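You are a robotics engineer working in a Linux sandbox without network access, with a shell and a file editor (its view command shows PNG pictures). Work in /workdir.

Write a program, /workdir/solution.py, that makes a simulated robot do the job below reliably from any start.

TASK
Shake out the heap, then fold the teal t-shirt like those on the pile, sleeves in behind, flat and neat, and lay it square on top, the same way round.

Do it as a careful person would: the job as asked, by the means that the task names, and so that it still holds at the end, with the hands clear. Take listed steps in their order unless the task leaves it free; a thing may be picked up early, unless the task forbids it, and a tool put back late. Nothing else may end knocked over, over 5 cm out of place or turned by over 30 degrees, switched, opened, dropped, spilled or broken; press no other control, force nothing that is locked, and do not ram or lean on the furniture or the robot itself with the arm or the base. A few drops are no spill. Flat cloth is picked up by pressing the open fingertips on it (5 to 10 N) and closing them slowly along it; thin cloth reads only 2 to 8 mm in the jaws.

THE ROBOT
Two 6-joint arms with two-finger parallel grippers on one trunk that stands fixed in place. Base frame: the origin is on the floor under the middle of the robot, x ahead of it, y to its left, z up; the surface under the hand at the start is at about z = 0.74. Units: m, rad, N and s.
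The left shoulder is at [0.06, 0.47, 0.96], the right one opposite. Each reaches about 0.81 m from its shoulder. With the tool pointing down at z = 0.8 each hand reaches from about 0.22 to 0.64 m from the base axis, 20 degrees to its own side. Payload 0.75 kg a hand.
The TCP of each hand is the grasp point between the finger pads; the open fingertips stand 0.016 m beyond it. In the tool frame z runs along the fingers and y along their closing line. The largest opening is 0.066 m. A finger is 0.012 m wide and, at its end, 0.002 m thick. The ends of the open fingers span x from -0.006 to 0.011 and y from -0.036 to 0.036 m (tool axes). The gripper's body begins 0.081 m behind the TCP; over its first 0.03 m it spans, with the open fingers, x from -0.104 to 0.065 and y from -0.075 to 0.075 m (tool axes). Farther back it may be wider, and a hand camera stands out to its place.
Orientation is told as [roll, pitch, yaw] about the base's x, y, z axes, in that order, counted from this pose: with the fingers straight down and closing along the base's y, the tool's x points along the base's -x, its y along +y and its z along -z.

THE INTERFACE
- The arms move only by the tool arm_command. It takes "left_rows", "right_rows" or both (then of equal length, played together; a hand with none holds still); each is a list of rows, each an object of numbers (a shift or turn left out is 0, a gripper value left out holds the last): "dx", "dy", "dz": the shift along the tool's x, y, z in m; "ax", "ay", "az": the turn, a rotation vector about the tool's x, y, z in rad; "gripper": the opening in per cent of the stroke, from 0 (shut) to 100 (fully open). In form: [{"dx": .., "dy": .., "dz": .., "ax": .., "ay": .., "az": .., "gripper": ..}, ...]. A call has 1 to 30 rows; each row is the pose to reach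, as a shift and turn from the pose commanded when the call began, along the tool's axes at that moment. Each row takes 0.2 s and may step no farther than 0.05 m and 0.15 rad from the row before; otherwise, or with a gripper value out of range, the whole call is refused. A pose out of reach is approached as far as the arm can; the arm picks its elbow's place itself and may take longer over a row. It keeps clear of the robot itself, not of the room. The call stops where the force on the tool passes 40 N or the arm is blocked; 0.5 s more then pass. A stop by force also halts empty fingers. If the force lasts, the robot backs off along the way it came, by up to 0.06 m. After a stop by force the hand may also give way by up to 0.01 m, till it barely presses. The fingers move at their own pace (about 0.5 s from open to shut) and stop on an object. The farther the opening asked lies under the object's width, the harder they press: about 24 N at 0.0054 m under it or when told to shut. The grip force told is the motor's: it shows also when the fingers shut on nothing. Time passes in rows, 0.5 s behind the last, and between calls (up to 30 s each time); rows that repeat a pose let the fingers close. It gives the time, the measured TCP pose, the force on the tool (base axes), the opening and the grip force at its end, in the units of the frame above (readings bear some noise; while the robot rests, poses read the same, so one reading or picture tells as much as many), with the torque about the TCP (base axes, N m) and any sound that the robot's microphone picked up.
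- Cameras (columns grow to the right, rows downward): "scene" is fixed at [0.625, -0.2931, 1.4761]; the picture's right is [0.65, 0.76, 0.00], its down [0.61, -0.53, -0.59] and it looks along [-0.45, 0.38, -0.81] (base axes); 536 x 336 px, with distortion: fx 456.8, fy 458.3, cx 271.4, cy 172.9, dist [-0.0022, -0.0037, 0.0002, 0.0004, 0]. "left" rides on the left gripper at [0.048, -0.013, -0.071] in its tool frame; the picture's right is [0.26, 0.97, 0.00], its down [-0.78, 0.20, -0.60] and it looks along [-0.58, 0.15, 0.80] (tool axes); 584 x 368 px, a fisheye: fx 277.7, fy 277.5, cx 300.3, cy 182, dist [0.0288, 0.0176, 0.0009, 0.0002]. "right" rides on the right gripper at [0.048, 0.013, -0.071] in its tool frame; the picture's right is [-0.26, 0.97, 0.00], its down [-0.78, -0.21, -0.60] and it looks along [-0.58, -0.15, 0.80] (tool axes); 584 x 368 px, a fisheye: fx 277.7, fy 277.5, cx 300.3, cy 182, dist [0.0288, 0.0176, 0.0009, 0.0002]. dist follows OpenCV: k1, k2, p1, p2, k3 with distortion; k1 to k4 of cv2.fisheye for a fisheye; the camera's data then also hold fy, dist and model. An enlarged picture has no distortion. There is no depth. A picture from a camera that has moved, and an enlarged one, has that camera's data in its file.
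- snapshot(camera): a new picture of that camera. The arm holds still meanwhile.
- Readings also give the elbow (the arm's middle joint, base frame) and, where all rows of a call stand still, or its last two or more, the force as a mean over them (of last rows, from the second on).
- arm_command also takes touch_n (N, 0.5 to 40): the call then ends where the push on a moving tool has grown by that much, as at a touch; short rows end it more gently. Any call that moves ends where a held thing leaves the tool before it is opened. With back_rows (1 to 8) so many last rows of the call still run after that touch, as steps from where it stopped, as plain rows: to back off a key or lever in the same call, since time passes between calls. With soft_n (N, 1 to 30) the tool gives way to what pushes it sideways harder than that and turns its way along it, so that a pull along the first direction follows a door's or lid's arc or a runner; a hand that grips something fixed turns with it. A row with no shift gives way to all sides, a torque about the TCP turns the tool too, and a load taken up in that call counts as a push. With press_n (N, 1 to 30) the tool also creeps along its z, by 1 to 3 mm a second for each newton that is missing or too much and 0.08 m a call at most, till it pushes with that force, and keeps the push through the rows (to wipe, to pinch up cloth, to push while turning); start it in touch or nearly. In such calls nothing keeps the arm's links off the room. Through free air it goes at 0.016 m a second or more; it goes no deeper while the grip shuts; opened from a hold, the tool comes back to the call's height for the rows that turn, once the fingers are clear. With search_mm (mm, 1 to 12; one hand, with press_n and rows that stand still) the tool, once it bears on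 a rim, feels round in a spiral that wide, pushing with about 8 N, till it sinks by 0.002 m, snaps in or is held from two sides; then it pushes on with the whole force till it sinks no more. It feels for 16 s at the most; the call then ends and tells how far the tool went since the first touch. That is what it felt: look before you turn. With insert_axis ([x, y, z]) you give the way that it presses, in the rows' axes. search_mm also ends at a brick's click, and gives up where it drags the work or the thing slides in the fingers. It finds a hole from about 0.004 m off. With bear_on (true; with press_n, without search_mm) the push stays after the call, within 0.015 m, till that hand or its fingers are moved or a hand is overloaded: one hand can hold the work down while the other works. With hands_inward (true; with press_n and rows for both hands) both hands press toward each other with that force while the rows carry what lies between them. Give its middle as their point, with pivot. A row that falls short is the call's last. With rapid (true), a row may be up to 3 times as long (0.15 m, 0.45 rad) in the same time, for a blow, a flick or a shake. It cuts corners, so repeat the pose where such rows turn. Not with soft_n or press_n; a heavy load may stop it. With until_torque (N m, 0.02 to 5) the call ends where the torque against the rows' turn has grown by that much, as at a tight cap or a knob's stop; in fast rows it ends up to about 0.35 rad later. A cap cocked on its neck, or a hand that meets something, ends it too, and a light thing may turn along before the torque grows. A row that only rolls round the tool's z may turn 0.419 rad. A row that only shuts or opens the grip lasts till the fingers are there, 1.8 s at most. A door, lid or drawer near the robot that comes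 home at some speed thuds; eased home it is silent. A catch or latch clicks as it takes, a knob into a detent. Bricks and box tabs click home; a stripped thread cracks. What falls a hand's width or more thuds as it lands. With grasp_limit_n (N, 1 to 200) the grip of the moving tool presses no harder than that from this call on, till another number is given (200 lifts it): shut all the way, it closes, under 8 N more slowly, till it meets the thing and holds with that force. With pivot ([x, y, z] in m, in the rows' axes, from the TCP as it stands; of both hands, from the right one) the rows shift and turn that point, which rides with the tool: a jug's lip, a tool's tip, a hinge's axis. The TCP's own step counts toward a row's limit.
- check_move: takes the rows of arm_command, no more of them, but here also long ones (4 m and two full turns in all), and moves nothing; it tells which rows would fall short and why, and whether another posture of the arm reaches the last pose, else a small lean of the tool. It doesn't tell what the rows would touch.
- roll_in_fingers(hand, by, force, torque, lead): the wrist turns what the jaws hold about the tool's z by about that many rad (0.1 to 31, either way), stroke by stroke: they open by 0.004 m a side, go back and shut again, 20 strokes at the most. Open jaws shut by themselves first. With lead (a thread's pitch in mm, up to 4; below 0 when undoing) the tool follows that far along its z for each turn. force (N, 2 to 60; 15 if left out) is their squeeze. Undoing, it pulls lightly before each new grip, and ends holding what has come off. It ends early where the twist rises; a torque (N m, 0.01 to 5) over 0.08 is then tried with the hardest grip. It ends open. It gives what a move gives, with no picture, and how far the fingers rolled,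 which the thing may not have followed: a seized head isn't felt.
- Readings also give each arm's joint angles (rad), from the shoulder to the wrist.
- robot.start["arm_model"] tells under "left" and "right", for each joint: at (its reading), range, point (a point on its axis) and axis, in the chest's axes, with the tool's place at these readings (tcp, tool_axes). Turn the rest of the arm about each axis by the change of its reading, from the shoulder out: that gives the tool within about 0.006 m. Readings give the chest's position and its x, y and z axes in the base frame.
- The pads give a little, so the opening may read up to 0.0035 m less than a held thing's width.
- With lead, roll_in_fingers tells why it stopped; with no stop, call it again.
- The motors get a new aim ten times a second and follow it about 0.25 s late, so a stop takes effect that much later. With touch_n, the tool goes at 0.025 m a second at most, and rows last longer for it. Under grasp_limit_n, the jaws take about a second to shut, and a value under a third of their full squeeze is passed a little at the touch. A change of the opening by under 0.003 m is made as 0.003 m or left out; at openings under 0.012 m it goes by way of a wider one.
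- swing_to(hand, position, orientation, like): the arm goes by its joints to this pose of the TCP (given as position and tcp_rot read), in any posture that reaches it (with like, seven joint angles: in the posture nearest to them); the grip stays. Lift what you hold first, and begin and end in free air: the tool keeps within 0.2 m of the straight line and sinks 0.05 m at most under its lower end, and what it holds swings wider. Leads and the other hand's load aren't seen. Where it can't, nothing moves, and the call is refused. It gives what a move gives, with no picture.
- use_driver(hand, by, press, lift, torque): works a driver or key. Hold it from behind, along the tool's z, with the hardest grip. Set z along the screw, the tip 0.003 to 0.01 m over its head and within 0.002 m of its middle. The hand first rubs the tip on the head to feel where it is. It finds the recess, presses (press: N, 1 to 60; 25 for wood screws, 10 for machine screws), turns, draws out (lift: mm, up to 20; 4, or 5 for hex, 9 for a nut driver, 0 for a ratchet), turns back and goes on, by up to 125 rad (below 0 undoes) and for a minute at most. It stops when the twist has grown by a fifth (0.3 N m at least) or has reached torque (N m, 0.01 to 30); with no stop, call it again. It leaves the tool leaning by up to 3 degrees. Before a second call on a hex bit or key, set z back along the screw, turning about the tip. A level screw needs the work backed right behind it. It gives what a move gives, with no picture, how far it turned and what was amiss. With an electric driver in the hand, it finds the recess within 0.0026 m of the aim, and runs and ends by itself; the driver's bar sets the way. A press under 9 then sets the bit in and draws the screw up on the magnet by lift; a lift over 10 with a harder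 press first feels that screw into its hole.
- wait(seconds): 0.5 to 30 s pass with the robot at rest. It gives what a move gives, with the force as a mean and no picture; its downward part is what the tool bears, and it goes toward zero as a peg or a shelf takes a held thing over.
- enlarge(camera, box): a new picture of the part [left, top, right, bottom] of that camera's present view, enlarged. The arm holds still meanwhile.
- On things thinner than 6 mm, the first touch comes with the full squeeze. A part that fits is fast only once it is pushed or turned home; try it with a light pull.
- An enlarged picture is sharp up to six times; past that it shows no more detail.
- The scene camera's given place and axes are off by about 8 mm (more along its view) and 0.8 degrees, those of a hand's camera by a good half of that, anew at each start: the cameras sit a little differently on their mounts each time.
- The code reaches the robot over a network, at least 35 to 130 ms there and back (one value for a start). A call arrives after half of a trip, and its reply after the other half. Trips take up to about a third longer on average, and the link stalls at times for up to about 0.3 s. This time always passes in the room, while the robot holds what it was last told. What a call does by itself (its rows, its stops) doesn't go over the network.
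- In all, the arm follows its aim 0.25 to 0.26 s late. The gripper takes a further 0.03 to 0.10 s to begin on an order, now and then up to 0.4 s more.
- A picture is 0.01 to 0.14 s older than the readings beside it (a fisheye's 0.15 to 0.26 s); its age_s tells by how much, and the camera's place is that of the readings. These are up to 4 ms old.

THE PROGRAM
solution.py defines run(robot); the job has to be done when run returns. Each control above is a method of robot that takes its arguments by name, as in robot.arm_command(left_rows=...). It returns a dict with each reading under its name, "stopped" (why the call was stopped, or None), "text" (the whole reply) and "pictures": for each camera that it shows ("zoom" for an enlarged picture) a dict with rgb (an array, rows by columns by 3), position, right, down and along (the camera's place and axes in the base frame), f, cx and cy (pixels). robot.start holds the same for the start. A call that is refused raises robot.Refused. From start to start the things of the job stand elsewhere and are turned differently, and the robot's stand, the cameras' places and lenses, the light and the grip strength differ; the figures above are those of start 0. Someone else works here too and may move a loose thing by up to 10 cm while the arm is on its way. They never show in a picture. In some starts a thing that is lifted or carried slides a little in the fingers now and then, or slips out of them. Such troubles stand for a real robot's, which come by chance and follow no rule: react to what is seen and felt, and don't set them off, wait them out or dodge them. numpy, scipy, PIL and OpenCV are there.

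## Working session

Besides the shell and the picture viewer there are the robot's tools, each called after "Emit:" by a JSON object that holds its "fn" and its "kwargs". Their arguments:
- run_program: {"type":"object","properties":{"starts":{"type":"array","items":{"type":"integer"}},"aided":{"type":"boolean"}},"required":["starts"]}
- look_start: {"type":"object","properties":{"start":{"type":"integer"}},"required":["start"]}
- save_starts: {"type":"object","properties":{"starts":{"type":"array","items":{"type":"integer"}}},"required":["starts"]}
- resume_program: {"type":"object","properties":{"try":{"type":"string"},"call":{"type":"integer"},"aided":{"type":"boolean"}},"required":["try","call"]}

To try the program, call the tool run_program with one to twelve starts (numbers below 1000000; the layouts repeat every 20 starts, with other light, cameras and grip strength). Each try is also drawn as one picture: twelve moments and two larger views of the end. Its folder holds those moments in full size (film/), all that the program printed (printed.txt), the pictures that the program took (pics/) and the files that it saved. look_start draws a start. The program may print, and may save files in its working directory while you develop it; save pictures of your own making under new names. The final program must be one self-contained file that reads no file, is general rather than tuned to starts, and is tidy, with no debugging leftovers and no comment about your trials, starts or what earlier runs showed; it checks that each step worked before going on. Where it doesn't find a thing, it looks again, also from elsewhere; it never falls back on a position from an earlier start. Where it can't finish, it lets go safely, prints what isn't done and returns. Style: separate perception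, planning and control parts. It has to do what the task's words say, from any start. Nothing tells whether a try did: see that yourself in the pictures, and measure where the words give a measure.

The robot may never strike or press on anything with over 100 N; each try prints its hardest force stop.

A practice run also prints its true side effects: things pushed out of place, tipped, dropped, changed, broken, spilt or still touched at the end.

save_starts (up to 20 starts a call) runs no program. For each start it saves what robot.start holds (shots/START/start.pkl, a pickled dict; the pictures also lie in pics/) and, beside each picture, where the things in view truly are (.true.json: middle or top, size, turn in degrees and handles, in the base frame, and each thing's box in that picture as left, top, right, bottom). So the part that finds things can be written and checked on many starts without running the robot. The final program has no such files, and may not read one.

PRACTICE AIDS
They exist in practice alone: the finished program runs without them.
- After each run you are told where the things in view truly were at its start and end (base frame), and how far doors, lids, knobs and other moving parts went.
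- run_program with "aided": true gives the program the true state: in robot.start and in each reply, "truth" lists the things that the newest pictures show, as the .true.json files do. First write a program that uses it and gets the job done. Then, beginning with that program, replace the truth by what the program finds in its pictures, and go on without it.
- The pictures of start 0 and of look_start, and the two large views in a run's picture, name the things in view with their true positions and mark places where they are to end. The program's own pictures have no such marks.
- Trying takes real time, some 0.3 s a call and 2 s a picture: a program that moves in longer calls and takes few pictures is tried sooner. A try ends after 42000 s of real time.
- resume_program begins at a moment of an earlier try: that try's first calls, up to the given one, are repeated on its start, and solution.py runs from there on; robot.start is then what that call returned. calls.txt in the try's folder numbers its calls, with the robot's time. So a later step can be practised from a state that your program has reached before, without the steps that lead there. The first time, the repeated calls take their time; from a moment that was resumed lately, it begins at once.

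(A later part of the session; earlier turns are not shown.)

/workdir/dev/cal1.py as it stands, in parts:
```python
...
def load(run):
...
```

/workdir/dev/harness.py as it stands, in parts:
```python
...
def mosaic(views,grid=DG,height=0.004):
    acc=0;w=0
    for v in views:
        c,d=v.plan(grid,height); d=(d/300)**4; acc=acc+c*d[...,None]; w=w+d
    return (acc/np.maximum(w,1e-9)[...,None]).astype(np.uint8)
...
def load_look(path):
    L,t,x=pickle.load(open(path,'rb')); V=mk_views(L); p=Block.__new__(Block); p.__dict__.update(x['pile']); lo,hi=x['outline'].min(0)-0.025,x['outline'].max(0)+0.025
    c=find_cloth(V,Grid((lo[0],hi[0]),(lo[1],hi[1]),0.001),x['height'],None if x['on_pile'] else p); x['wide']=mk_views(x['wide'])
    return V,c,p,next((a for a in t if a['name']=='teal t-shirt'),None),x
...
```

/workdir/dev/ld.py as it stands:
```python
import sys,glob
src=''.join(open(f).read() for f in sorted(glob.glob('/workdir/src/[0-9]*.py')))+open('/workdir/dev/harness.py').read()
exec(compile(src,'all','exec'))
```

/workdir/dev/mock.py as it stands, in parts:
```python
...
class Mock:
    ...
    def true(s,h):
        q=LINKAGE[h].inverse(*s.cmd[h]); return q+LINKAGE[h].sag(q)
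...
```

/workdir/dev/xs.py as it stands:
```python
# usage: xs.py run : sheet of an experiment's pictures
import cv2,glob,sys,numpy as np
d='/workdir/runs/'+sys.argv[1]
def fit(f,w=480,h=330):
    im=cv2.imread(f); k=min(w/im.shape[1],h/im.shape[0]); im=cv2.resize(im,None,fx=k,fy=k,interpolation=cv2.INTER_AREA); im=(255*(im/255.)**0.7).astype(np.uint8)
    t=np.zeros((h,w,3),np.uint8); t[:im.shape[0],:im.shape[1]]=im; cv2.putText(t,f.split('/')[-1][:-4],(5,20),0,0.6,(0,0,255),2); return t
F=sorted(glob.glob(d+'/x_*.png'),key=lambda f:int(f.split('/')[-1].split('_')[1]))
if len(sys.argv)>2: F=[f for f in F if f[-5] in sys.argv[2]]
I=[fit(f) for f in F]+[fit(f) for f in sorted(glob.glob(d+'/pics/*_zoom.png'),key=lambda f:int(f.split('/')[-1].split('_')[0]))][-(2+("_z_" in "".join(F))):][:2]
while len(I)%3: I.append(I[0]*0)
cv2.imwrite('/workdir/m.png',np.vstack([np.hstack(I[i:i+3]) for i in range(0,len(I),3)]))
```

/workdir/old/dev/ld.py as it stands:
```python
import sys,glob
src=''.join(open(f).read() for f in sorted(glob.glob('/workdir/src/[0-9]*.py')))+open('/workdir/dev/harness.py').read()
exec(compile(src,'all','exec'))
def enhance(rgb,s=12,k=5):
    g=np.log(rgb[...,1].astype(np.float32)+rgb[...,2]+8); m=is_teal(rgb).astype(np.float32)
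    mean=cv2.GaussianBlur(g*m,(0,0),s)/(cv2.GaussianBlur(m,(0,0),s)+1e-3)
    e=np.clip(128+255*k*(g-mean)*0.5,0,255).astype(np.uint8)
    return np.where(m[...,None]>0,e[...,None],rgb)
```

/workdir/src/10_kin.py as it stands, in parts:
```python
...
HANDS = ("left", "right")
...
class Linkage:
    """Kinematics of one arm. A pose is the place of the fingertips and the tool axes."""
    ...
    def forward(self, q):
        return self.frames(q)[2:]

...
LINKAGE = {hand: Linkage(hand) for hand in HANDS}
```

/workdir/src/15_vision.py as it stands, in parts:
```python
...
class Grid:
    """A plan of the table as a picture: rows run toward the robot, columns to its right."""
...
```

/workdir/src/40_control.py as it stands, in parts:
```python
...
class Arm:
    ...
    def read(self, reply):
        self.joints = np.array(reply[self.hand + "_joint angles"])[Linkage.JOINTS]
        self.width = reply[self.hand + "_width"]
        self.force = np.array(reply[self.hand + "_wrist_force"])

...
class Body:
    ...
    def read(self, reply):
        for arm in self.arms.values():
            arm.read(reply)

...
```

```bash
cd /workdir; grep -v 'snapshot\|enlarge' runs/046_start22/log.txt | cut -c1-420; python3 dev/xs.py 046_start22
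```

```text
  # P {'box': [60, 100, 400, 336]}
  # PACKET [0.561, -0.039, 8.695, 0.235, 0.197] fill 0.983 out 0.017 print 0.001 overhang 0.321
  # PUSH [0.592, 0.35] [0.53, 0.3] [-0.047, -0.038]
241 arm_command t=349.0 real=1 rapid=True | l n=7 [0.5912, 0.3616, 0.8945] F=[0.2, 0.7, 0.6] w=0.0394 
242 arm_command t=350.6 real=1  | l n=5 [0.5944, 0.3608, 0.7833] F=[-1.8, 0.7, 0.5] w=0.0394 
243 arm_command t=353.0 real=3  | l n=9 [0.5378, 0.3082, 0.7858] F=[3.6, -0.5, 2.6] w=0.0394 
244 arm_command t=354.4 real=1  | l n=4 [0.5525, 0.3729, 0.902] F=[0.0, -0.6, -1.2] w=0.0394 
245 arm_command t=356.8 real=1 rapid=True | l n=9 [0.2708, 0.2048, 1.4098] F=[1.7, 0.6, 1.4] w=0.0655 | r n=9 [0.2451, -0.2136, 1.3875] F=[0.0, -0.3, -1.9] w=0.0659 
  # a 0.779 corners [[-0.119, 0.113, 0.016], [-0.105, -0.114, 0.014], [0.097, -0.1, 0.02], [0.108, 0.083, 0.015]] own [[0.025, 0.048, 0.009], [0.026, -0.027, 0.016], [0.003, -0.058, 0.009], [0.024, 0.046, 0.013]] neck [0.115, 0.002, 0.006] [([0.457, 0.221, 0.771], -122.0), ([0.478, 0.254, 0.75], -110.0)]
  # PILE [0.485, 0.264, -17.023] [0.438, 0.226] [0.485, 0.264, -17.023]
  # CLAMP [1.3, 0.147] [[0.029, 0.069], [0.029, -0.07]] False
249 arm_command t=359.1 real=1 rapid=True | l n=7 [0.5651, 0.0726, 0.8531] F=[-0.5, 0.3, 0.2] w=0.055 | r n=7 [0.602, -0.1537, 0.8503] F=[-1.0, -0.8, 0.1] w=0.055 
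250 arm_command t=360.3 real=2  | l n=3 [0.5703, 0.0705, 0.7821] F=[-2.9, 2.9, 6.0] w=0.0546 | r n=3 [0.6063, -0.1525, 0.7774] F=[-8.5, -4.7, 7.0] w=0.055 
251 arm_command t=361.3 real=6  | l n=2 [0.5815, 0.0483, 0.7815] F=[-3.2, 3.2, 1.2] w=0.055 | r n=2 [0.6046, -0.1215, 0.7783] F=[-4.5, -1.6, 0.3] w=0.055 
252 arm_command t=363.2 real=16  | l n=6 [0.5841, 0.0457, 0.7726] F=[-4.0, 2.6, 4.0] w=0.0059 | r n=6 [0.6092, -0.1229, 0.7634] F=[-4.1, -1.9, 2.8] w=0.0035 
  # clamped False [0.0059, 0.0035]
  # b 0.783 corners [[-0.103, 0.114, 0.016], [-0.102, -0.113, 0.017], [0.096, -0.103, 0.019], [0.111, 0.081, 0.011]] own [[0.028, 0.041, 0.005], [0.026, -0.024, 0.017], [0.003, -0.055, 0.008], [0.029, 0.043, 0.009]] neck [0.117, -0.003, 0.006] [([0.455, 0.217, 0.776], -118.0), ([0.479, 0.253, 0.75], -109.0)]
254 arm_command t=365.7 real=26  | l n=9 [0.4881, 0.0412, 0.9669] F=[3.6, -2.9, -1.1] w=0.0059 | r n=9 [0.5133, -0.1391, 0.9642] F=[2.6, 1.4, 0.1] w=0.0031 
255 arm_command t=369.5 real=38  | l n=16 [0.423, 0.3704, 0.9784] F=[0.1, 0.5, -0.6] w=0.0059 | r n=16 [0.3833, 0.1984, 0.9553] F=[-2.4, -5.2, 0.0] w=0.0031 
  # c 0.981 corners [[-0.157, 0.127, 0.118], [-0.114, -0.1, 0.191], [0.021, -0.018, 0.043], [-0.031, 0.089, 0.203]] own [[-0.097, 0.053, 0.188], [0.014, -0.014, 0.049], [-0.06, -0.068, 0.114], [-0.098, 0.048, 0.193]] neck [-0.035, 0.001, 0.152] [([0.455, 0.222, 0.771], -118.0), ([0.479, 0.257, 0.75], -110.0)]
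259 arm_command t=373.5 real=40  | l n=15 [0.5424, 0.3393, 0.8386] F=[-1.7, 0.2, 0.9] w=0.0055 | r n=15 [0.4977, 0.1624, 0.8258] F=[-0.8, -4.4, 2.4] w=0.0031 right hand out of reach, approached as far as the arm can: row 13 (row 13: joint 2 at its end (1 is at the shoulder); short by 0.006 m and 0.052 rad)
```

View /workdir/m.png

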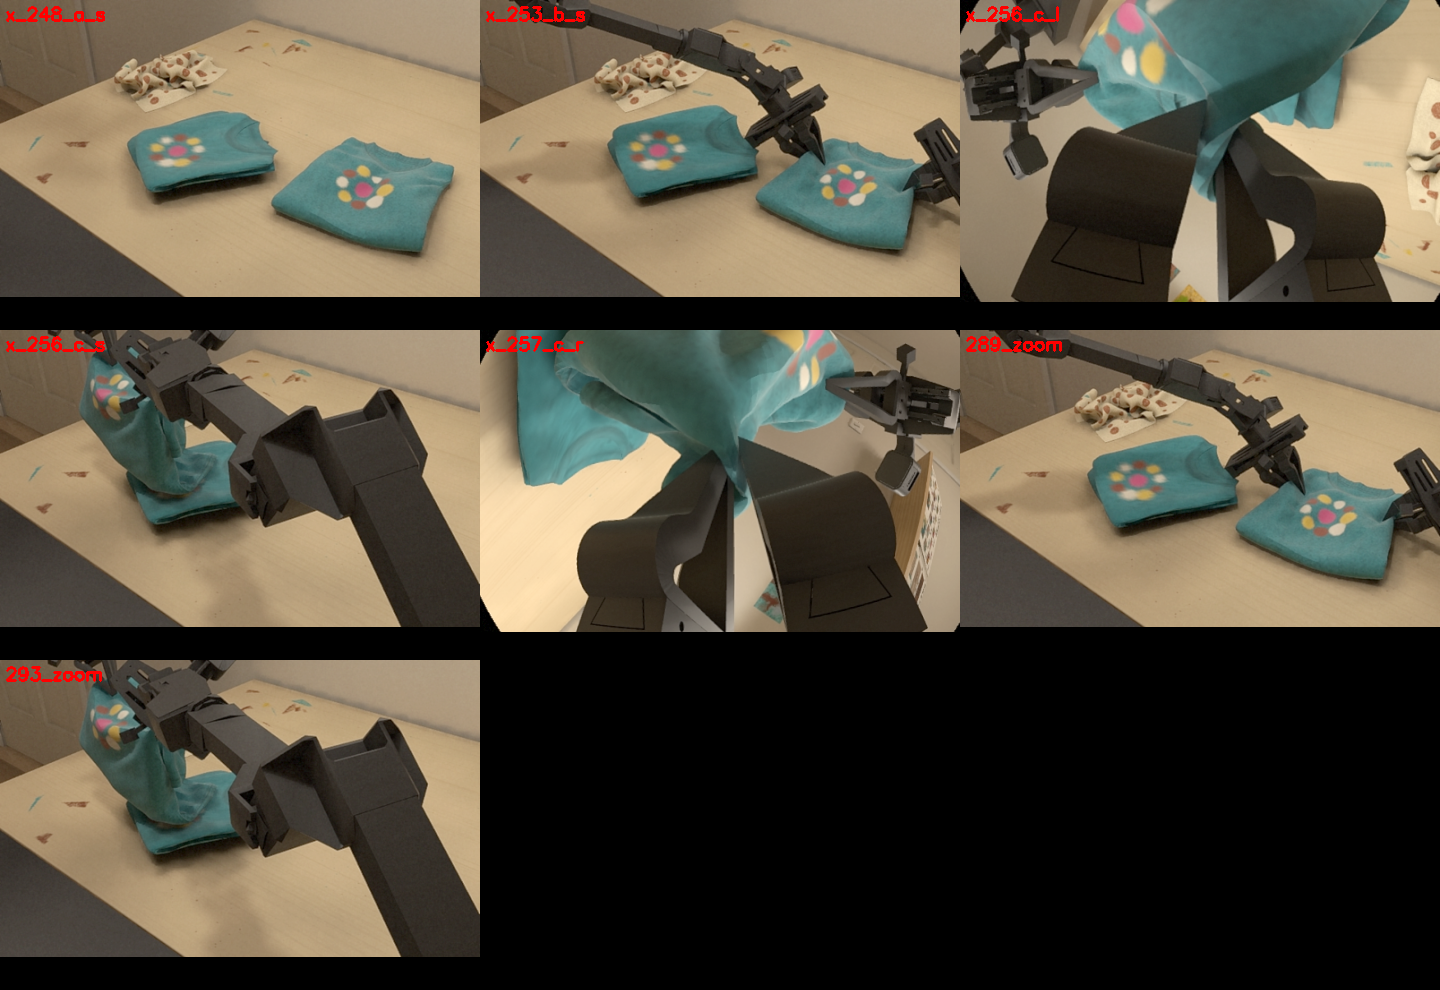

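```bash
cd /workdir && cat > dev/e.py <<'E'
exec(open('/workdir/dev/ld.py').read())
d=pickle.load(open('/workdir/runs/036_start22/state_240.pkl','rb'))
f=open('/workdir/runs/046_start22/log.pkl','rb')
while True:
    try: n,name,k,o=pickle.load(f)
    except EOFError: break
    if name=='arm_command' and n<253:
        out=[]
        for h in HANDS:
            if h+'_rows' in k:
                q=np.array(o[h+'_joint angles'])[Linkage.JOINTS]+d['arms'][h]['offsets']; t,a=LINKAGE[h].forward(q); out.append((h,t.round(3),a[:,2].round(2),a[:,0].round(2)))
        print(n,out)
t=json.load(open(glob.glob('/workdir/shots/2/pics/*scene*.true.json')[0]))['things']; print([x for x in t if x['name'].startswith('folded')])
ims=[]
for n in (218,240):
    V,c,p,t,x=load_look(f'/workdir/runs/036_start22/views_{n}.pkl'); G=Grid((0.24,0.72),(-0.2,0.12),0.0008)
    ims.append((255*(mosaic(V,G,0.008)/255.)**0.7).astype(np.uint8)[...,::-1])
im=cv2.imread(glob.glob('/workdir/runs/046_start22/x_*_a_s.png')[0])[90:230,110:300]; im=cv2.resize(im,None,fx=600/140*0.7,fy=600/140*0.7,interpolation=cv2.INTER_CUBIC); t=np.zeros((600,im.shape[1],3),np.uint8); t[:im.shape[0]]=(255*(im/255.)**0.6)
cv2.imwrite('/workdir/m.png',np.hstack(ims+[t]))
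E
python3 dev/e.py
```

```text
241 [('left', array([0.593, 0.355, 0.867]), array([-0.13, -0.46, -0.88]), array([-0.26, -0.84,  0.48]))]
242 [('left', array([0.595, 0.354, 0.756]), array([-0.14, -0.46, -0.88]), array([-0.25, -0.84,  0.48]))]
243 [('left', array([0.538, 0.302, 0.76 ]), array([-0.13, -0.46, -0.88]), array([-0.27, -0.84,  0.48]))]
244 [('left', array([0.555, 0.367, 0.875]), array([-0.13, -0.46, -0.88]), array([-0.26, -0.84,  0.48]))]
245 [('left', array([0.288, 0.188, 1.401]), array([ 0.22, -0.87, -0.45]), array([-0.32, -0.5 ,  0.8 ])), ('right', array([ 0.257, -0.2  ,  1.382]), array([ 0.29,  0.77, -0.57]), array([-0.3 ,  0.64,  0.71]))]
249 [('left', array([0.57 , 0.057, 0.833]), array([ 0.25, -0.57, -0.78]), array([-0.91, -0.41,  0.  ])), ('right', array([ 0.607, -0.141,  0.833]), array([ 0.1 ,  0.69, -0.72]), array([-0.99,  0.14, -0.01]))]
250 [('left', array([0.573, 0.054, 0.763]), array([ 0.26, -0.58, -0.77]), array([-0.91, -0.41, -0.01])), ('right', array([ 0.61 , -0.139,  0.76 ]), array([ 0.11,  0.7 , -0.71]), array([-0.99,  0.14, -0.01]))]
251 [('left', array([0.584, 0.033, 0.761]), array([ 0.27, -0.57, -0.78]), array([-0.91, -0.41, -0.01])), ('right', array([ 0.608, -0.109,  0.762]), array([ 0.1 ,  0.7 , -0.71]), array([-0.99,  0.12, -0.02]))]
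252 [('left', array([0.587, 0.031, 0.752]), array([ 0.27, -0.57, -0.77]), array([-0.91, -0.41, -0.01])), ('right', array([ 0.613, -0.109,  0.747]), array([ 0.11,  0.7 , -0.71]), array([-0.99,  0.13, -0.02]))]
[{'name': 'folded teal t-shirt', 'centre': [0.479, 0.263, 0.771], 'size': [0.189, 0.229, 0.021], 'yaw': -107.0, 'tilt': 0, 'foot_top_z': [0.761, 0.782]}, {'name': 'folded teal t-shirt', 'centre': [0.489, 0.265, 0.75], 'size': [0.189, 0.229, 0.021], 'yaw': -109.0, 'tilt': 0, 'foot_top_z': [0.738, 0.762]}]
```

View /workdir/m.png

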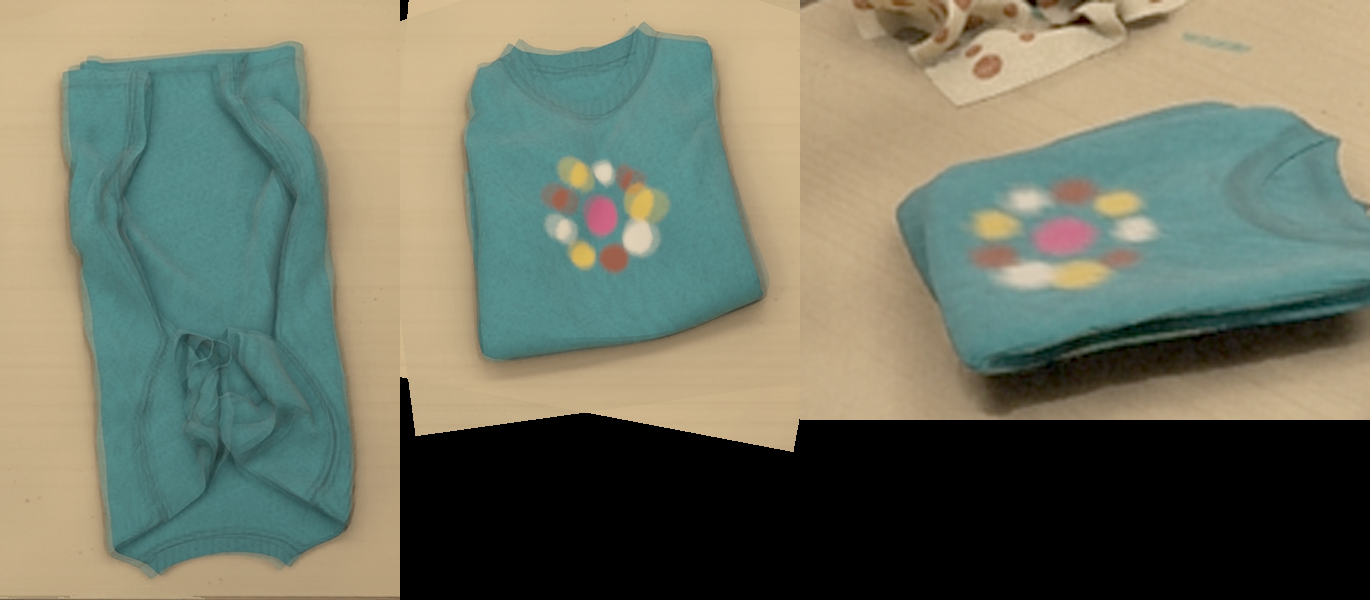

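```bash
cd /workdir && wc -l src/*.py dev/*.py | tail -80 && cat src/50_job.py
```

```text
   152 src/10_kin.py
   224 src/15_vision.py
   357 src/20_shirt.py
   432 src/30_plan.py
   196 src/40_control.py
   250 src/45_hands.py
   113 src/50_job.py
    38 dev/base0.py
    98 dev/cal1.py
    25 dev/choose_cal.py
    23 dev/choose_views.py
    11 dev/dry.py
    19 dev/e.py
    19 dev/e1.py
    20 dev/e37.py
    45 dev/e38.py
    13 dev/e43.py
    69 dev/harness.py
    17 dev/hmap.py
    61 dev/hook.py
    31 dev/kin.py
     3 dev/ld.py
   166 dev/lib1.py
    63 dev/mock.py
    11 dev/mont.py
     6 dev/p37.py
    15 dev/p38.py
    12 dev/p43.py
    13 dev/sag.py
    21 dev/sheet.py
     2 dev/v35.py
     2 dev/v36.py
    23 dev/viz.py
    20 dev/widths.py
    11 dev/xs.py
  2581 total


# ======================================================================================
# The job
# ======================================================================================

class Job:
    def __init__(self, robot):
        self.body = Body(robot)
        self.eyes, self.hands = Eyes(self.body), Hands(self.body)
        self.forget()

    def forget(self):
        self.held = []  # where the hands last let the shirt go
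        self.hangs = 0  # how often in a row it hung from one hand
        self.lays = []  # the holds of the two-handed lays tried since then
        self.last = None  # the lay that left the shirt as it lies
        self.pulls = 0  # how often its sleeves were drawn out since that lay

    def hang(self, cloth):
        points, hangs = plan_hang(cloth, self.held, self.eyes.pile), self.hangs
        self.forget()
        if not points:
            raise Trouble("the shirt is out of reach")
        self.hands.take_tip(points, cloth.centre)
        self.held, self.hangs = [self.hands.hang_out()], hangs + 1

    def lay(self, lay, cloth):
        self.lays.append(lay.hold)
        self.hands.take(lay, cloth.centre)
        self.held, self.hangs, self.last, self.pulls = [], 0, None, 0
        self.hands.lay_out(lay)
        self.held, self.last = lay.left_at(), lay

    def open_further(self, shirt):
        """One more lay or shake, as the way the shirt lies allows."""
        lay = None
        if (self.hangs or self.lays) and len(self.lays) < 12:
            lay = plan_lay(shirt, self.eyes.pile, self.last)
            if lay is None and self.hangs >= 2 and len(self.held) == 1:
                lay = plan_diagonal(shirt.cloth, self.held[0], self.eyes.pile)
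        if lay and all(lay.grips.values()):
            self.lay(lay, shirt.cloth)
        else:
            self.hang(shirt.cloth)

    def draw_out_sleeves(self, shirt, sides):
        """Frees the sleeves that lie tucked under, then draws both cuffs apart."""
        self.pulls += 1
        cloth = shirt.cloth
        for side in sides:
            self.hands.roll(plan_trail(cloth, follow_side(cloth, shirt.flat, side), side, self.eyes.pile), cloth.centre)
            cloth = self.eyes.look(0.006)[1]
        self.hands.pull([plan_pull(cloth, shirt.flat, side, self.eyes.pile) for side in SIDES], cloth.centre)

    def lies_smooth(self, shirt):
        if not (self.last and self.last.hold == "hem"):
            return False
        return shirt.is_smooth(0.85 if self.lays.count("hem") < 3 and not self.pulls else 0.7, 0.5 if self.pulls else 0.7)

    def spread(self):
        """Shakes the shirt out and lays it face down, collar to the robot, sleeves out; gives the look at it."""
        for _ in range(40):
            try:
                shirt = Shirt(*self.eyes.look(), self.last and self.last.collar)
                tucked = [side for side in SIDES if shirt.sleeve_out(side) < (0.8 if self.pulls < 2 else 0.6)]
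                if not self.lies_smooth(shirt) or (tucked and self.pulls >= 3):
                    self.open_further(shirt)
                elif tucked:
                    self.draw_out_sleeves(shirt, tucked)
                else:
                    return shirt
            except Trouble:
                self.hands.let_go()
        raise Trouble("the shirt does not lie flat")

    def fold_sides(self, shirt):
        """Folds the flanks and then the sleeves onto the back; gives the strip that this leaves."""
        cloth, frame = shirt.cloth, shirt.flat
        for side in SIDES:
            self.hands.roll(plan_flank(cloth, frame, side, self.eyes.pile), cloth.centre)
        for side in SIDES:
            cloth = self.eyes.look(0.008)[1]
            if side == SIDES[0]:
                frame = follow_collar(cloth, frame)
            self.hands.roll(plan_sleeve(cloth, frame, side, self.eyes.pile), cloth.centre)
        cloth = self.eyes.look(0.008)[1]
        return cloth, Strip(cloth, frame)

    def fold_in_half(self, cloth, strip):
        self.hands.halve(Halving(cloth, strip), cloth.centre)
        return Packet(self.eyes.look(0.02)[1], -strip.axes[0])

    def stack(self, packet):
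        pile = self.eyes.pile
        carry = Carry(packet, pile)
        self.hands.clamp(carry)
        self.hands.carry(carry)
        views = self.eyes.overlook()
        return Packet(self.eyes.close_up(views, pile.corners(0.04), pile.height + 0.022)[1], pile.axes[0])

    def do(self):
        self.eyes.calibrate()
        self.stack(self.fold_in_half(*self.fold_sides(self.spread())))


def run(robot):
    job = Job(robot)
    try:
        job.do()
    except Trouble as trouble:
        job.hands.let_go()
        print(f"Not done: {trouble}.")
```

```bash
cd /workdir && cat src/30_plan.py
```

```text
# ======================================================================================
# Planning
# ======================================================================================

TABLE_EDGE = 0.235  # no hand works nearer to the robot than this
HANGS = {"ends": 0.29, "shoulders": 0.375, "hem": 0.415}  # how far the shirt hangs from each hold
OUTER = {"left": 1, "right": -1}  # each hand's own side, as the robot faces


def parked(hand):
    return np.array([0.3, 0.45 * OUTER[hand], 1.12]), tool_axes(0.0)


def distance_from_shoulder(hand, point):
    return float(np.linalg.norm(np.asarray(point)[:2] - LINKAGE[hand].shoulder[:2]))


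def outward(hand, point):
    return heading(np.asarray(point)[:2] - LINKAGE[hand].shoulder[:2])


def pinch_pose(hand, point, yaw, height=0.0):
    """(yaw, axes) that reach the point with both fingertips level, as near to yaw as can be, or None."""
    tip, leans = above(point, height), np.arange(0.0, 0.76, 0.05)
    choices = [(abs(turn) + 0.6 * abs(lean), yaw + turn, lean)
               for turn in np.arange(-1.5, 1.51, 0.15) for lean in np.append(leans, -leans[1:14])]
    for _, turned, lean in sorted(choices):
        axes = tool_axes(turned, lean)
        wrist = tip - axes[:, 2] * Linkage.HAND
        if wrist[0] > TABLE_EDGE and LINKAGE[hand].reaches(tip - 0.008 * UP, axes):
            return turned, axes
    return None


def grip_for_turn(hand, start, end, turn):
    """The pinch at start that can be turned and set down at end with the least twist and strain."""
    def cost(grip):
        last = pinch_pose(hand, end, grip[0] + turn) or (outward(hand, end), TOOL_DOWN)
        wrists = np.array([grip[0] - outward(hand, start), last[0] - outward(hand, end)])
        leans = np.arccos(np.clip([-grip[1][2, 2], -last[1][2, 2]], -1, 1))
        return abs(last[0] - grip[0] - turn) + 0.3 * leans.sum() + 0.12 * wrists @ wrists

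    grips = (pinch_pose(hand, start, outward(hand, start) + yaw) for yaw in np.arange(-1.8, 1.9, 0.3))
    return min(filter(None, grips), key=cost, default=None)


def can_pinch(hand, point, pile):
    return (point[0] > TABLE_EDGE + 0.008 and distance_from_shoulder(hand, point) < 0.716
            and pile.clearance(point) > 0.024)


def pinchable_near(hand, point, cloth, pile, within):
    """The spot of cloth nearest to the point that the hand can pinch, or None."""
    spots = cloth.grid.xy[cloth.depth > 0.008][::3]
    spots = np.vstack([point, spots[np.linalg.norm(spots - point, axis=1) < within]])
    return next((spot for spot in spots[np.argsort(np.linalg.norm(spots - point, axis=1))]
                 if can_pinch(hand, spot, pile)), None)


def free_lane(pile):
    """How far to the left the table is free of the pile."""
    return float(np.clip(pile.corners()[:, 1].min() - 0.035, 0.05, 0.15))


def choose_site(pile):
    """Where to spread the shirt, collar to the robot: in reach, clear of the pile, turned like it."""
    left_edge = resample(np.array([[-0.06, -0.18], [-0.113, -0.234], [-0.19, -0.19], [-0.2, -0.16], [-0.43, -0.15]]), 0.01)

    def cost(site):
        reach = max(distance_from_shoulder(hand, site.world([-0.385, -0.05 * OUTER[hand]])) for hand in HANDS)
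        room = pile.clearance(site.world(left_edge)).min()
        turn = wrap(site.angle - np.pi)
        return (30 * max(0, reach - 0.715) + 10 * max(0, 0.028 - room) + reach
                + 0.2 * abs(turn - 0.4 * pile.angle) + 0.5 * turn ** 2)

    return min((Frame((TABLE_EDGE + 0.05 * abs(turn), y), np.pi + turn) for y in np.arange(-0.2, 0.05, 0.005)
                for turn in np.arange(-0.3, 0.31, 0.02)), key=cost)


def facing(points):
    """The heading of one who holds the two points, the left one in the left hand."""
    return wrap(heading(points["left"] - points["right"]) - np.pi / 2)


def line_points(centre, angle, span):
    return {hand: np.asarray(centre) + OUTER[hand] * span / 2 * normal(direction(angle)) for hand in HANDS}


class Lay:
    """A two-handed lay: where to take the shirt, and where the line between the hands comes down.

    The hands end facing angle; they come down forward (lead 1) or backward (lead -1), the shirt trailing.
    """

    def __init__(self, hold, points, centre, angle, lead):
        self.hold, self.points, self.centre, self.angle, self.lead = hold, points, np.array(centre), angle, lead
        self.first_angle = facing(points)
        self.collar = None if hold == "ends" else angle + (0 if (hold, lead) == ("shoulders", 1) else np.pi)
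        self.span = float(np.linalg.norm(points["left"] - points["right"]))
        ends = line_points(centre, angle, self.span)
        self.grips = {hand: grip_for_turn(hand, points[hand], ends[hand], angle - self.first_angle) for hand in HANDS}

    def poses(self, centre, angle, height):
        return {hand: (above(point, height), tool_axes(self.grips[hand][0] + angle - self.first_angle))
                for hand, point in line_points(centre, angle, self.span).items()}

    def lift(self):
        """Waypoints from the table to where the shirt hangs free."""
        start = np.mean(list(self.points.values()), 0)
        hang = np.array([0.43, np.clip(self.centre[1], -0.2, -0.06)])
        angle = float(np.clip(self.angle, -0.6, 0.6))
        top = max(HANGS[self.hold], 0.36) + 0.09
        return [self.poses(start + share * (hang - start), self.first_angle + share * (angle - self.first_angle), height)
                for share, height in ((0.05, 0.06), (0.55, 0.62 * top), (1.0, top))]

    def descent(self):
        """Waypoints that set the free end on the table and roll the shirt out from there."""
        way, hang = self.lead * direction(self.angle), HANGS[self.hold]
        run = hang - 0.035
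        return [self.poses(self.centre - way * back, self.angle, height) for back, height in (
            (run, hang + 0.035), (run, hang - 0.012), (run - 0.06, hang - 0.085), (0.015, 0.03))]

    def landing(self):
        """Where and how each hand sets its grip down."""
        ends = {}
        for hand, point in line_points(self.centre, self.angle, self.span).items():
            yaw = self.grips[hand][0] + self.angle - self.first_angle
            ends[hand] = point, (pinch_pose(hand, point, yaw) or (yaw, tool_axes(yaw)))[1]
        return ends

    def left_at(self):
        """Where the grips come to lie, left and right of the way that the hands came down."""
        return [line_points(self.centre, self.angle, self.span)[hand] for hand in HANDS[::self.lead]]


def share_out(places, left_side, cloth, pile):
    """Gives each hand one of two places (left and right of the shirt's heading), or None if it can't be."""
    points = {hand: pinchable_near(hand, places[SIDES.index(left_side * OUTER[hand])], cloth, pile, 0.025)
              for hand in HANDS}
    if any(point is None for point in points.values()) or abs(facing(points)) > 1.9:
        return None
    return points


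def plan_lay(shirt, pile, last):
    """The lay after the last one that brings the shirt nearer to lying face down at the site, or None."""
    site, cloth, held = choose_site(pile), shirt.cloth, last and last.hold
    angle = wrap(site.angle - np.pi)
    proper = 1 if shirt.face_up else -1  # the side that the left hand holds to lay it out as wanted
    if shirt.hem_is_straight() if held == "hem" else shirt.shows_hem:
        points = share_out(shirt.flat.hem, proper, cloth, pile)
        if points and abs(facing(points)) < 1.2:
            return Lay("hem", points, site.world([-0.415, 0]), angle, 1)
    if not (shirt.lies_flat or (shirt.shows_yoke and held != "shoulders")):
        return None
    if shirt.shows_yoke:
        shoulders = shirt.yoke.shoulders
    else:
        shoulders = [cloth.edge_grip(point) for point in last.left_at()] if held == "shoulders" else shirt.flat.shoulders
    forward, backward = (site.world([-0.4, 0]), angle, 1), (site.world([-0.05, 0]), angle, -1)
    if points := share_out(shoulders, proper, cloth, pile):
        return Lay("shoulders", points, *(forward if shirt.face_up else backward))
    if points := share_out(shoulders, -proper, cloth, pile):
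        if facing(points) < -1.1:
            return Lay("shoulders", points, *(backward if shirt.face_up else forward))
        return Lay("shoulders", points, (0.4, min(free_lane(pile) - 0.05, 0.04)), 1.5, 1)  # to change hands there
    return None


def plan_diagonal(cloth, head, pile):
    """The lay by both ends of a shirt that was drawn out long from its head, or None if it is too short."""
    tail = cloth.farthest_from(head)
    head = cloth.farthest_from(tail)
    points = {hand: pinchable_near(hand, cloth.edge_grip(end), cloth, pile, 0.025)
              for hand, end in zip(HANDS, (tail, head))}
    if np.linalg.norm(tail - head) < 0.38 or any(point is None for point in points.values()):
        return None
    return Lay("ends", points, (0.55, free_lane(pile) - 0.24), 0.0, 1)


def plan_hang(cloth, held, pile):
    """Up to three tips to hang the shirt from, the best first: sharp ones, away from where it was held."""
    tips = list(cloth.tips())
    if len(held) == 1:
        far = np.linalg.norm(cloth.farthest_from(held[0]) - held[0])
        tips.sort(key=lambda tip: np.linalg.norm(tip - held[0]) < far - 0.03)
    tips.sort(key=lambda tip: any(np.linalg.norm(tip - point) < 0.08 for point in held))
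    return [point for point in map(cloth.edge_grip, tips) if can_pinch("right", point, pile)][:3]


class Stroke:
    """One hand pinches the cloth, leads it through (point, height) waypoints and combs it as it lets go."""

    def __init__(self, hand, start, frame, waypoints, comb=0.0):
        self.hand, self.start, self.waypoints, self.comb = hand, start, waypoints, comb
        self.end, self.last = waypoints[-1]
        first = pinch_pose(hand, start, wrap(frame.angle, np.pi))
        final = first and pinch_pose(hand, self.end, first[0], self.last + 0.01)
        if final is None:
            raise Trouble("a side of the shirt is out of reach")
        self.axes = first[1], final[1]

    def over(self):
        turn, length = rot_vector(self.axes[0].T @ self.axes[1]), np.linalg.norm(self.end - self.start) + 1e-6
        return [(above(point, height), self.axes[0] @ rot_about(turn * min(1, np.linalg.norm(point - self.start) / length)))
                for point, height in self.waypoints]

    def off(self):
        way = unit(self.end - self.start)
        return [(above(self.end + way * run, height), self.axes[1]) for run, height in (
            (0.003, self.last - 0.002), (self.comb + 0.005, self.last - 0.003), (self.comb + 0.01, 0.08))]


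def low_arc(start, end, top, last):
    """Waypoints that roll an edge over, low above the cloth."""
    length = np.linalg.norm(end - start)
    return [(start + unit(end - start) * run, height) for run, height in (
        (0.007, 0.02), (min(0.03, 0.25 * length), 0.8 * top), (min(0.065, 0.5 * length), top),
        (length - min(0.035, 0.25 * length), 0.85 * top), (length - 0.005, last))]


def hand_for(side):
    """The hand for a side of the shirt whose collar points to the robot."""
    return "right" if side == 1 else "left"


VARIANT = {"trail_at": 0.145, "trail_top": 0.1, "trail_to": 0.055, "flank_at": -0.385, "cuff": 0.0, "depth": 0.02}


def side_grip(cloth, side, point, pile):
    spot = pinchable_near(hand_for(side), point, cloth, pile, 0.03)
    if spot is None:
        raise Trouble("a side of the shirt is out of reach")
    return spot


def cuff_corner(cloth, frame, side):
    """The outermost corner of a sleeve."""
    local = frame.local(cloth.outline)
    return cloth.outline[np.argmax(np.where(np.abs(local[:, 0] + 0.11) < 0.065, local @ [0.36, side], -1))]


def plan_trail(cloth, frame, side, pile):
    """Lifts a shoulder till its sleeve hangs free and brings it down inward: the sleeve trails out straight."""
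    at, top, to = VARIANT["trail_at"], VARIANT["trail_top"], VARIANT["trail_to"]
    start = side_grip(cloth, side, cloth.edge_grip(frame.world([-0.05, at * side]), 0.01), pile)
    path = [(-0.065, at - 0.012, 0.03), (-0.09, at - 0.012, top), (-0.078, 0.35 * at + 0.65 * to, 0.55 * top), (-0.065, to, 0.025)]
    return Stroke(hand_for(side), start, frame,
                  [(frame.world([ahead, left * side]), height) for ahead, left, height in path])


def plan_pull(cloth, frame, side, pile):
    """Draws a trailed sleeve out to its place by the cuff."""
    start = side_grip(cloth, side, cloth.edge_grip(cuff_corner(cloth, frame, side), 0.008), pile)
    end = frame.world([-0.11, 0.223 * side])
    return Stroke(hand_for(side), start, frame, [(start + share * (end - start), height) for share, height in (
        (0.1, 0.02), (0.4, 0.035), (0.8, 0.03), (1.0, 0.015))])


def plan_flank(cloth, frame, side, pile):
    """Rolls the lower flank of one side onto the back, as near to the hem as the hand reaches."""
    for ahead in np.arange(VARIANT["flank_at"], -0.3, 0.005):
        edges = cloth.edges(frame, ahead - 0.005, ahead + 0.005)
        middle, left = (edges[1] + edges[-1]) / 2, edges[side] - 0.008 * side
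        start, end = frame.world([ahead, left]), frame.world([ahead, 2 * middle + side * (pile.width + 0.01) - left])
        if distance_from_shoulder(hand_for(side), end) < 0.716:
            with contextlib.suppress(Trouble):
                return Stroke(hand_for(side), start, frame, low_arc(start, end, 0.04, 0.015), 0.006)
    raise Trouble("a side of the shirt is out of reach")


def plan_sleeve(cloth, frame, side, pile):
    """Rolls the shoulder and sleeve of one side onto the back."""
    start = side_grip(cloth, side, cloth.edge_grip(cuff_corner(cloth, frame, side), 0.011, VARIANT["cuff"] * side), pile)
    ahead, left = frame.local(start)
    end = frame.world([ahead + 0.015, side * (pile.width + 0.032) - left])
    return Stroke(hand_for(side), start, frame, low_arc(start, end, 0.06, 0.025), 0.022)


class Strip(Frame):
    """The shirt with both sides folded in: its middle line, from the collar, and its widths."""

    PLACES = {"shoulders": (-0.06, -0.11), "middle": (-0.19, -0.25), "hem": (-0.35, -0.4)}

    def __init__(self, cloth, flat):
        self.edges = {name: cloth.edges(flat, *place) for name, place in self.PLACES.items()}
        self.widths = {name: edges[1] - edges[-1] for name, edges in self.edges.items()}
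        slope, offset = np.polyfit([np.mean(place) for place in self.PLACES.values()],
                                   [(edges[1] + edges[-1]) / 2 for edges in self.edges.values()], 1)
        ahead = flat.local(cloth.outline)[:, 0]
        super().__init__(flat.world([ahead.max(), offset]), flat.angle + np.arctan(slope))
        self.length = float(np.ptp(ahead))


class Halving:
    """Both hands lift the shoulders and lay them over on the hem."""

    def __init__(self, cloth, strip):
        self.strip = strip
        edges, turn = cloth.edges(strip, -0.06, -0.04), wrap(strip.angle - np.pi)
        self.half = {hand: abs(edges[-OUTER[hand]]) - 0.014 for hand in HANDS}
        # The wrists lean away from each other, and from the robot's own body.
        self.axes = {hand: tool_axes(-OUTER[hand] * (np.pi / 2 + max(0.2, -OUTER[hand] * turn)), 0.5) for hand in HANDS}

    def poses(self, keys, spread=0.01):
        return {hand: [(above(self.strip.world([-back, -OUTER[hand] * (self.half[hand] + spread)]), height),
                        self.axes[hand]) for back, height in keys] for hand in HANDS}

    def approach(self):
        return self.poses([(0.08, 0.14)], 0.04)

    def grips(self):
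        return {hand: (path[0][0][:2], path[0][1]) for hand, path in self.poses([(0.042, 0.0)], 0.0).items()}

    def up(self):
        return self.poses([(0.048, 0.03), (0.05, 0.1), (0.055, 0.2)])

    def over(self):
        return self.poses([(0.14, 0.19), (0.25, 0.12), (0.323, 0.055), (0.349, 0.035)])

    def off(self):
        return self.poses([(0.352, 0.032), (0.374, 0.03), (0.379, 0.09)])

    def away(self):
        return self.poses([(0.27, 0.2)], 0.1)


def clamp_axes(hand, toward, tilt):
    """Fingers toward a heading, tilted from the vertical, one jaw over the other."""
    return rot_z(toward) @ rot_y(-tilt) @ rot_z(OUTER[hand] * np.pi / 2) @ TOOL_DOWN


class Carry:
    """Both hands clamp the shoulders with the hem under them, let the fold hang and lay it on the pile."""

    OPENING, DEPTH = 0.055, 0.028
    TILT = {"left": 0.68, "right": 0.78}

    def __init__(self, packet, pile, back=0.05):
        self.packet, self.pile, self.top = packet, pile, pile.height + 0.01
        ahead, self.hang = packet.length / 2 - back, packet.length - back
        edges = packet.cloth.edges(packet, ahead - 0.03, ahead)
        self.held = {hand: np.array([ahead, edges[OUTER[hand]] - OUTER[hand] * self.DEPTH]) for hand in HANDS}
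        self.toward = {"left": min(-1.3, -1.15 - pile.angle), "right": float(np.clip(1.2 - pile.angle, 0.85, 1.3))}

    def jaws(self, hand, short, height, opening):
        """The pose with the lower fingertip so far short of where it is to hold, and so high."""
        toward, tilt = self.toward[hand], self.TILT[hand]
        middle = self.held[hand] + direction(toward) * (opening / 2 * np.cos(tilt) - short)
        return (above(self.packet.world(middle), height + opening / 2 * np.sin(tilt)),
                clamp_axes(hand, self.packet.angle + toward, tilt))

    def closing(self, hand, height, widths):
        """Poses in which the lower finger goes on under the cloth while the upper one comes straight down."""
        return [self.jaws(hand, min(0.018, max(width - 0.006, 0) * np.cos(self.TILT[hand])), height, max(width, 0.008))
                for width in widths]

    def pose(self, hand, frame, back, height, roll):
        """The pose for the shirt lying in the frame, drawn back and up, the jaws rolled to let the fold hang."""
        tip = above(frame.world(self.held[hand] + [-back, 0.003 * OUTER[hand]]), height)
        return tip, clamp_axes(hand, frame.angle + self.toward[hand], 0.8) @ rot_z(OUTER[hand] * roll)

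    def lift(self):
        return {hand: [self.pose(hand, self.packet, *key) for key in (
            (0.004, 0.03, 0.15), (0.04, 0.1, 0.5), (0.09, self.top + self.hang + 0.02, 0.7))] for hand in HANDS}

    def above_pile(self, keys):
        target = Frame(self.pile.world([0.004, 0]), self.pile.angle)
        return {hand: [self.pose(hand, target, back, self.top + rise, roll) for back, rise, roll in keys] for hand in HANDS}

    def across(self):
        return self.above_pile([(self.hang - 0.025, self.hang + 0.02, 0.7)])

    def descent(self):
        return self.above_pile([(self.hang - 0.025, self.hang - 0.02, 0.7), (0.085, 0.105, 0.6), (0.035, 0.058, 0.4),
                                (0.004, 0.03, 0.2), (0.0, 0.016, 0.0)])

    def in_reach(self):
        """Whether the right hand can go all the way with its wrist still bent."""
        linkage = LINKAGE["right"]
        poses = [(tip, linkage.lean_to_reach(tip, axes)) for tip, axes in self.descent()["right"][::2]]
        return all(linkage.reaches(*pose) and linkage.inverse(*pose)[4] > 0.25 for pose in poses)


def withdrawal(tip, axes):
    """Waypoints that draw the opening jaws out from the side of a folded shirt."""
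    back = -unit(axes[:, 2] * [1, 1, 0])
    return [(tip + back * run + UP * rise, axes) for run, rise in ((0, 0.002), (0.002, 0.003), (0.04, 0.012), (0.08, 0.07))]


class Push:
    """The left fingertips slide the pile by its lowest shirt, as straight toward the goal as one side allows."""

    SLANT = 0.7  # the most that the way may run along the side, for each step across it
    OPENING = 0.04

    def __init__(self, pile, goal):
        wanted = pile.local(goal)
        axis = int(np.argmax(np.abs(wanted)))
        way = np.clip(wanted / abs(wanted[axis]), -self.SLANT, self.SLANT)
        way[axis] = np.sign(wanted[axis])
        half = (pile.length, pile.width)[axis] / 2 + 0.012
        self.shift = abs(wanted[axis]) * way @ pile.axes
        contact = np.clip(-half * way, [-0.07, -0.055], [0.07, 0.055])
        contact[axis] = -half * way[axis]
        self.start, self.end = pile.world(contact - 0.015 * way), pile.world(contact) + self.shift
        yaw = heading(way[axis] * pile.axes[axis])
        choices = [tool_axes(yaw + turn, lean * np.cos(turn)) for lean in (0.5, 0.3, 0.1) for turn in (0, np.pi)]
        self.axes = next((axes for axes in choices if self.can_stand(axes)), None)

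    def can_stand(self, axes):
        linkage, tips = LINKAGE["left"], [above(point, 0.009) for point in (self.start, self.end)]
        return all(linkage.reaches(tip, axes) and abs(linkage.inverse(tip, axes)[5]) < 2.0
                   and (tip - axes[:, 2] * Linkage.HAND)[0] > TABLE_EDGE - 0.02 for tip in tips)

    def poses(self, *keys):
        return [(above(self.start + share * (self.end - self.start), height), self.axes) for share, height in keys]


def place_in_reach(packet, pile):
    """The nearest place for the pile where both hands can lay the shirt on it, and from where it can be pushed back."""
    for run in np.arange(0.0, 0.16, 0.005):
        for angle in (0.6, 0.97, 0.3):
            place = pile.world(-run * np.array([np.sin(angle), np.cos(angle)]))
            moved = Block(place, pile.angle, pile.length, pile.width, pile.height)
            if Carry(packet, moved).in_reach() and (run == 0 or (
                    moved.clearance(packet.cloth.outline).min() > 0.02
                    and Push(pile, place).axes is not None and Push(moved, pile.origin).axes is not None)):
                return place
    raise Trouble("the pile is out of reach")
```

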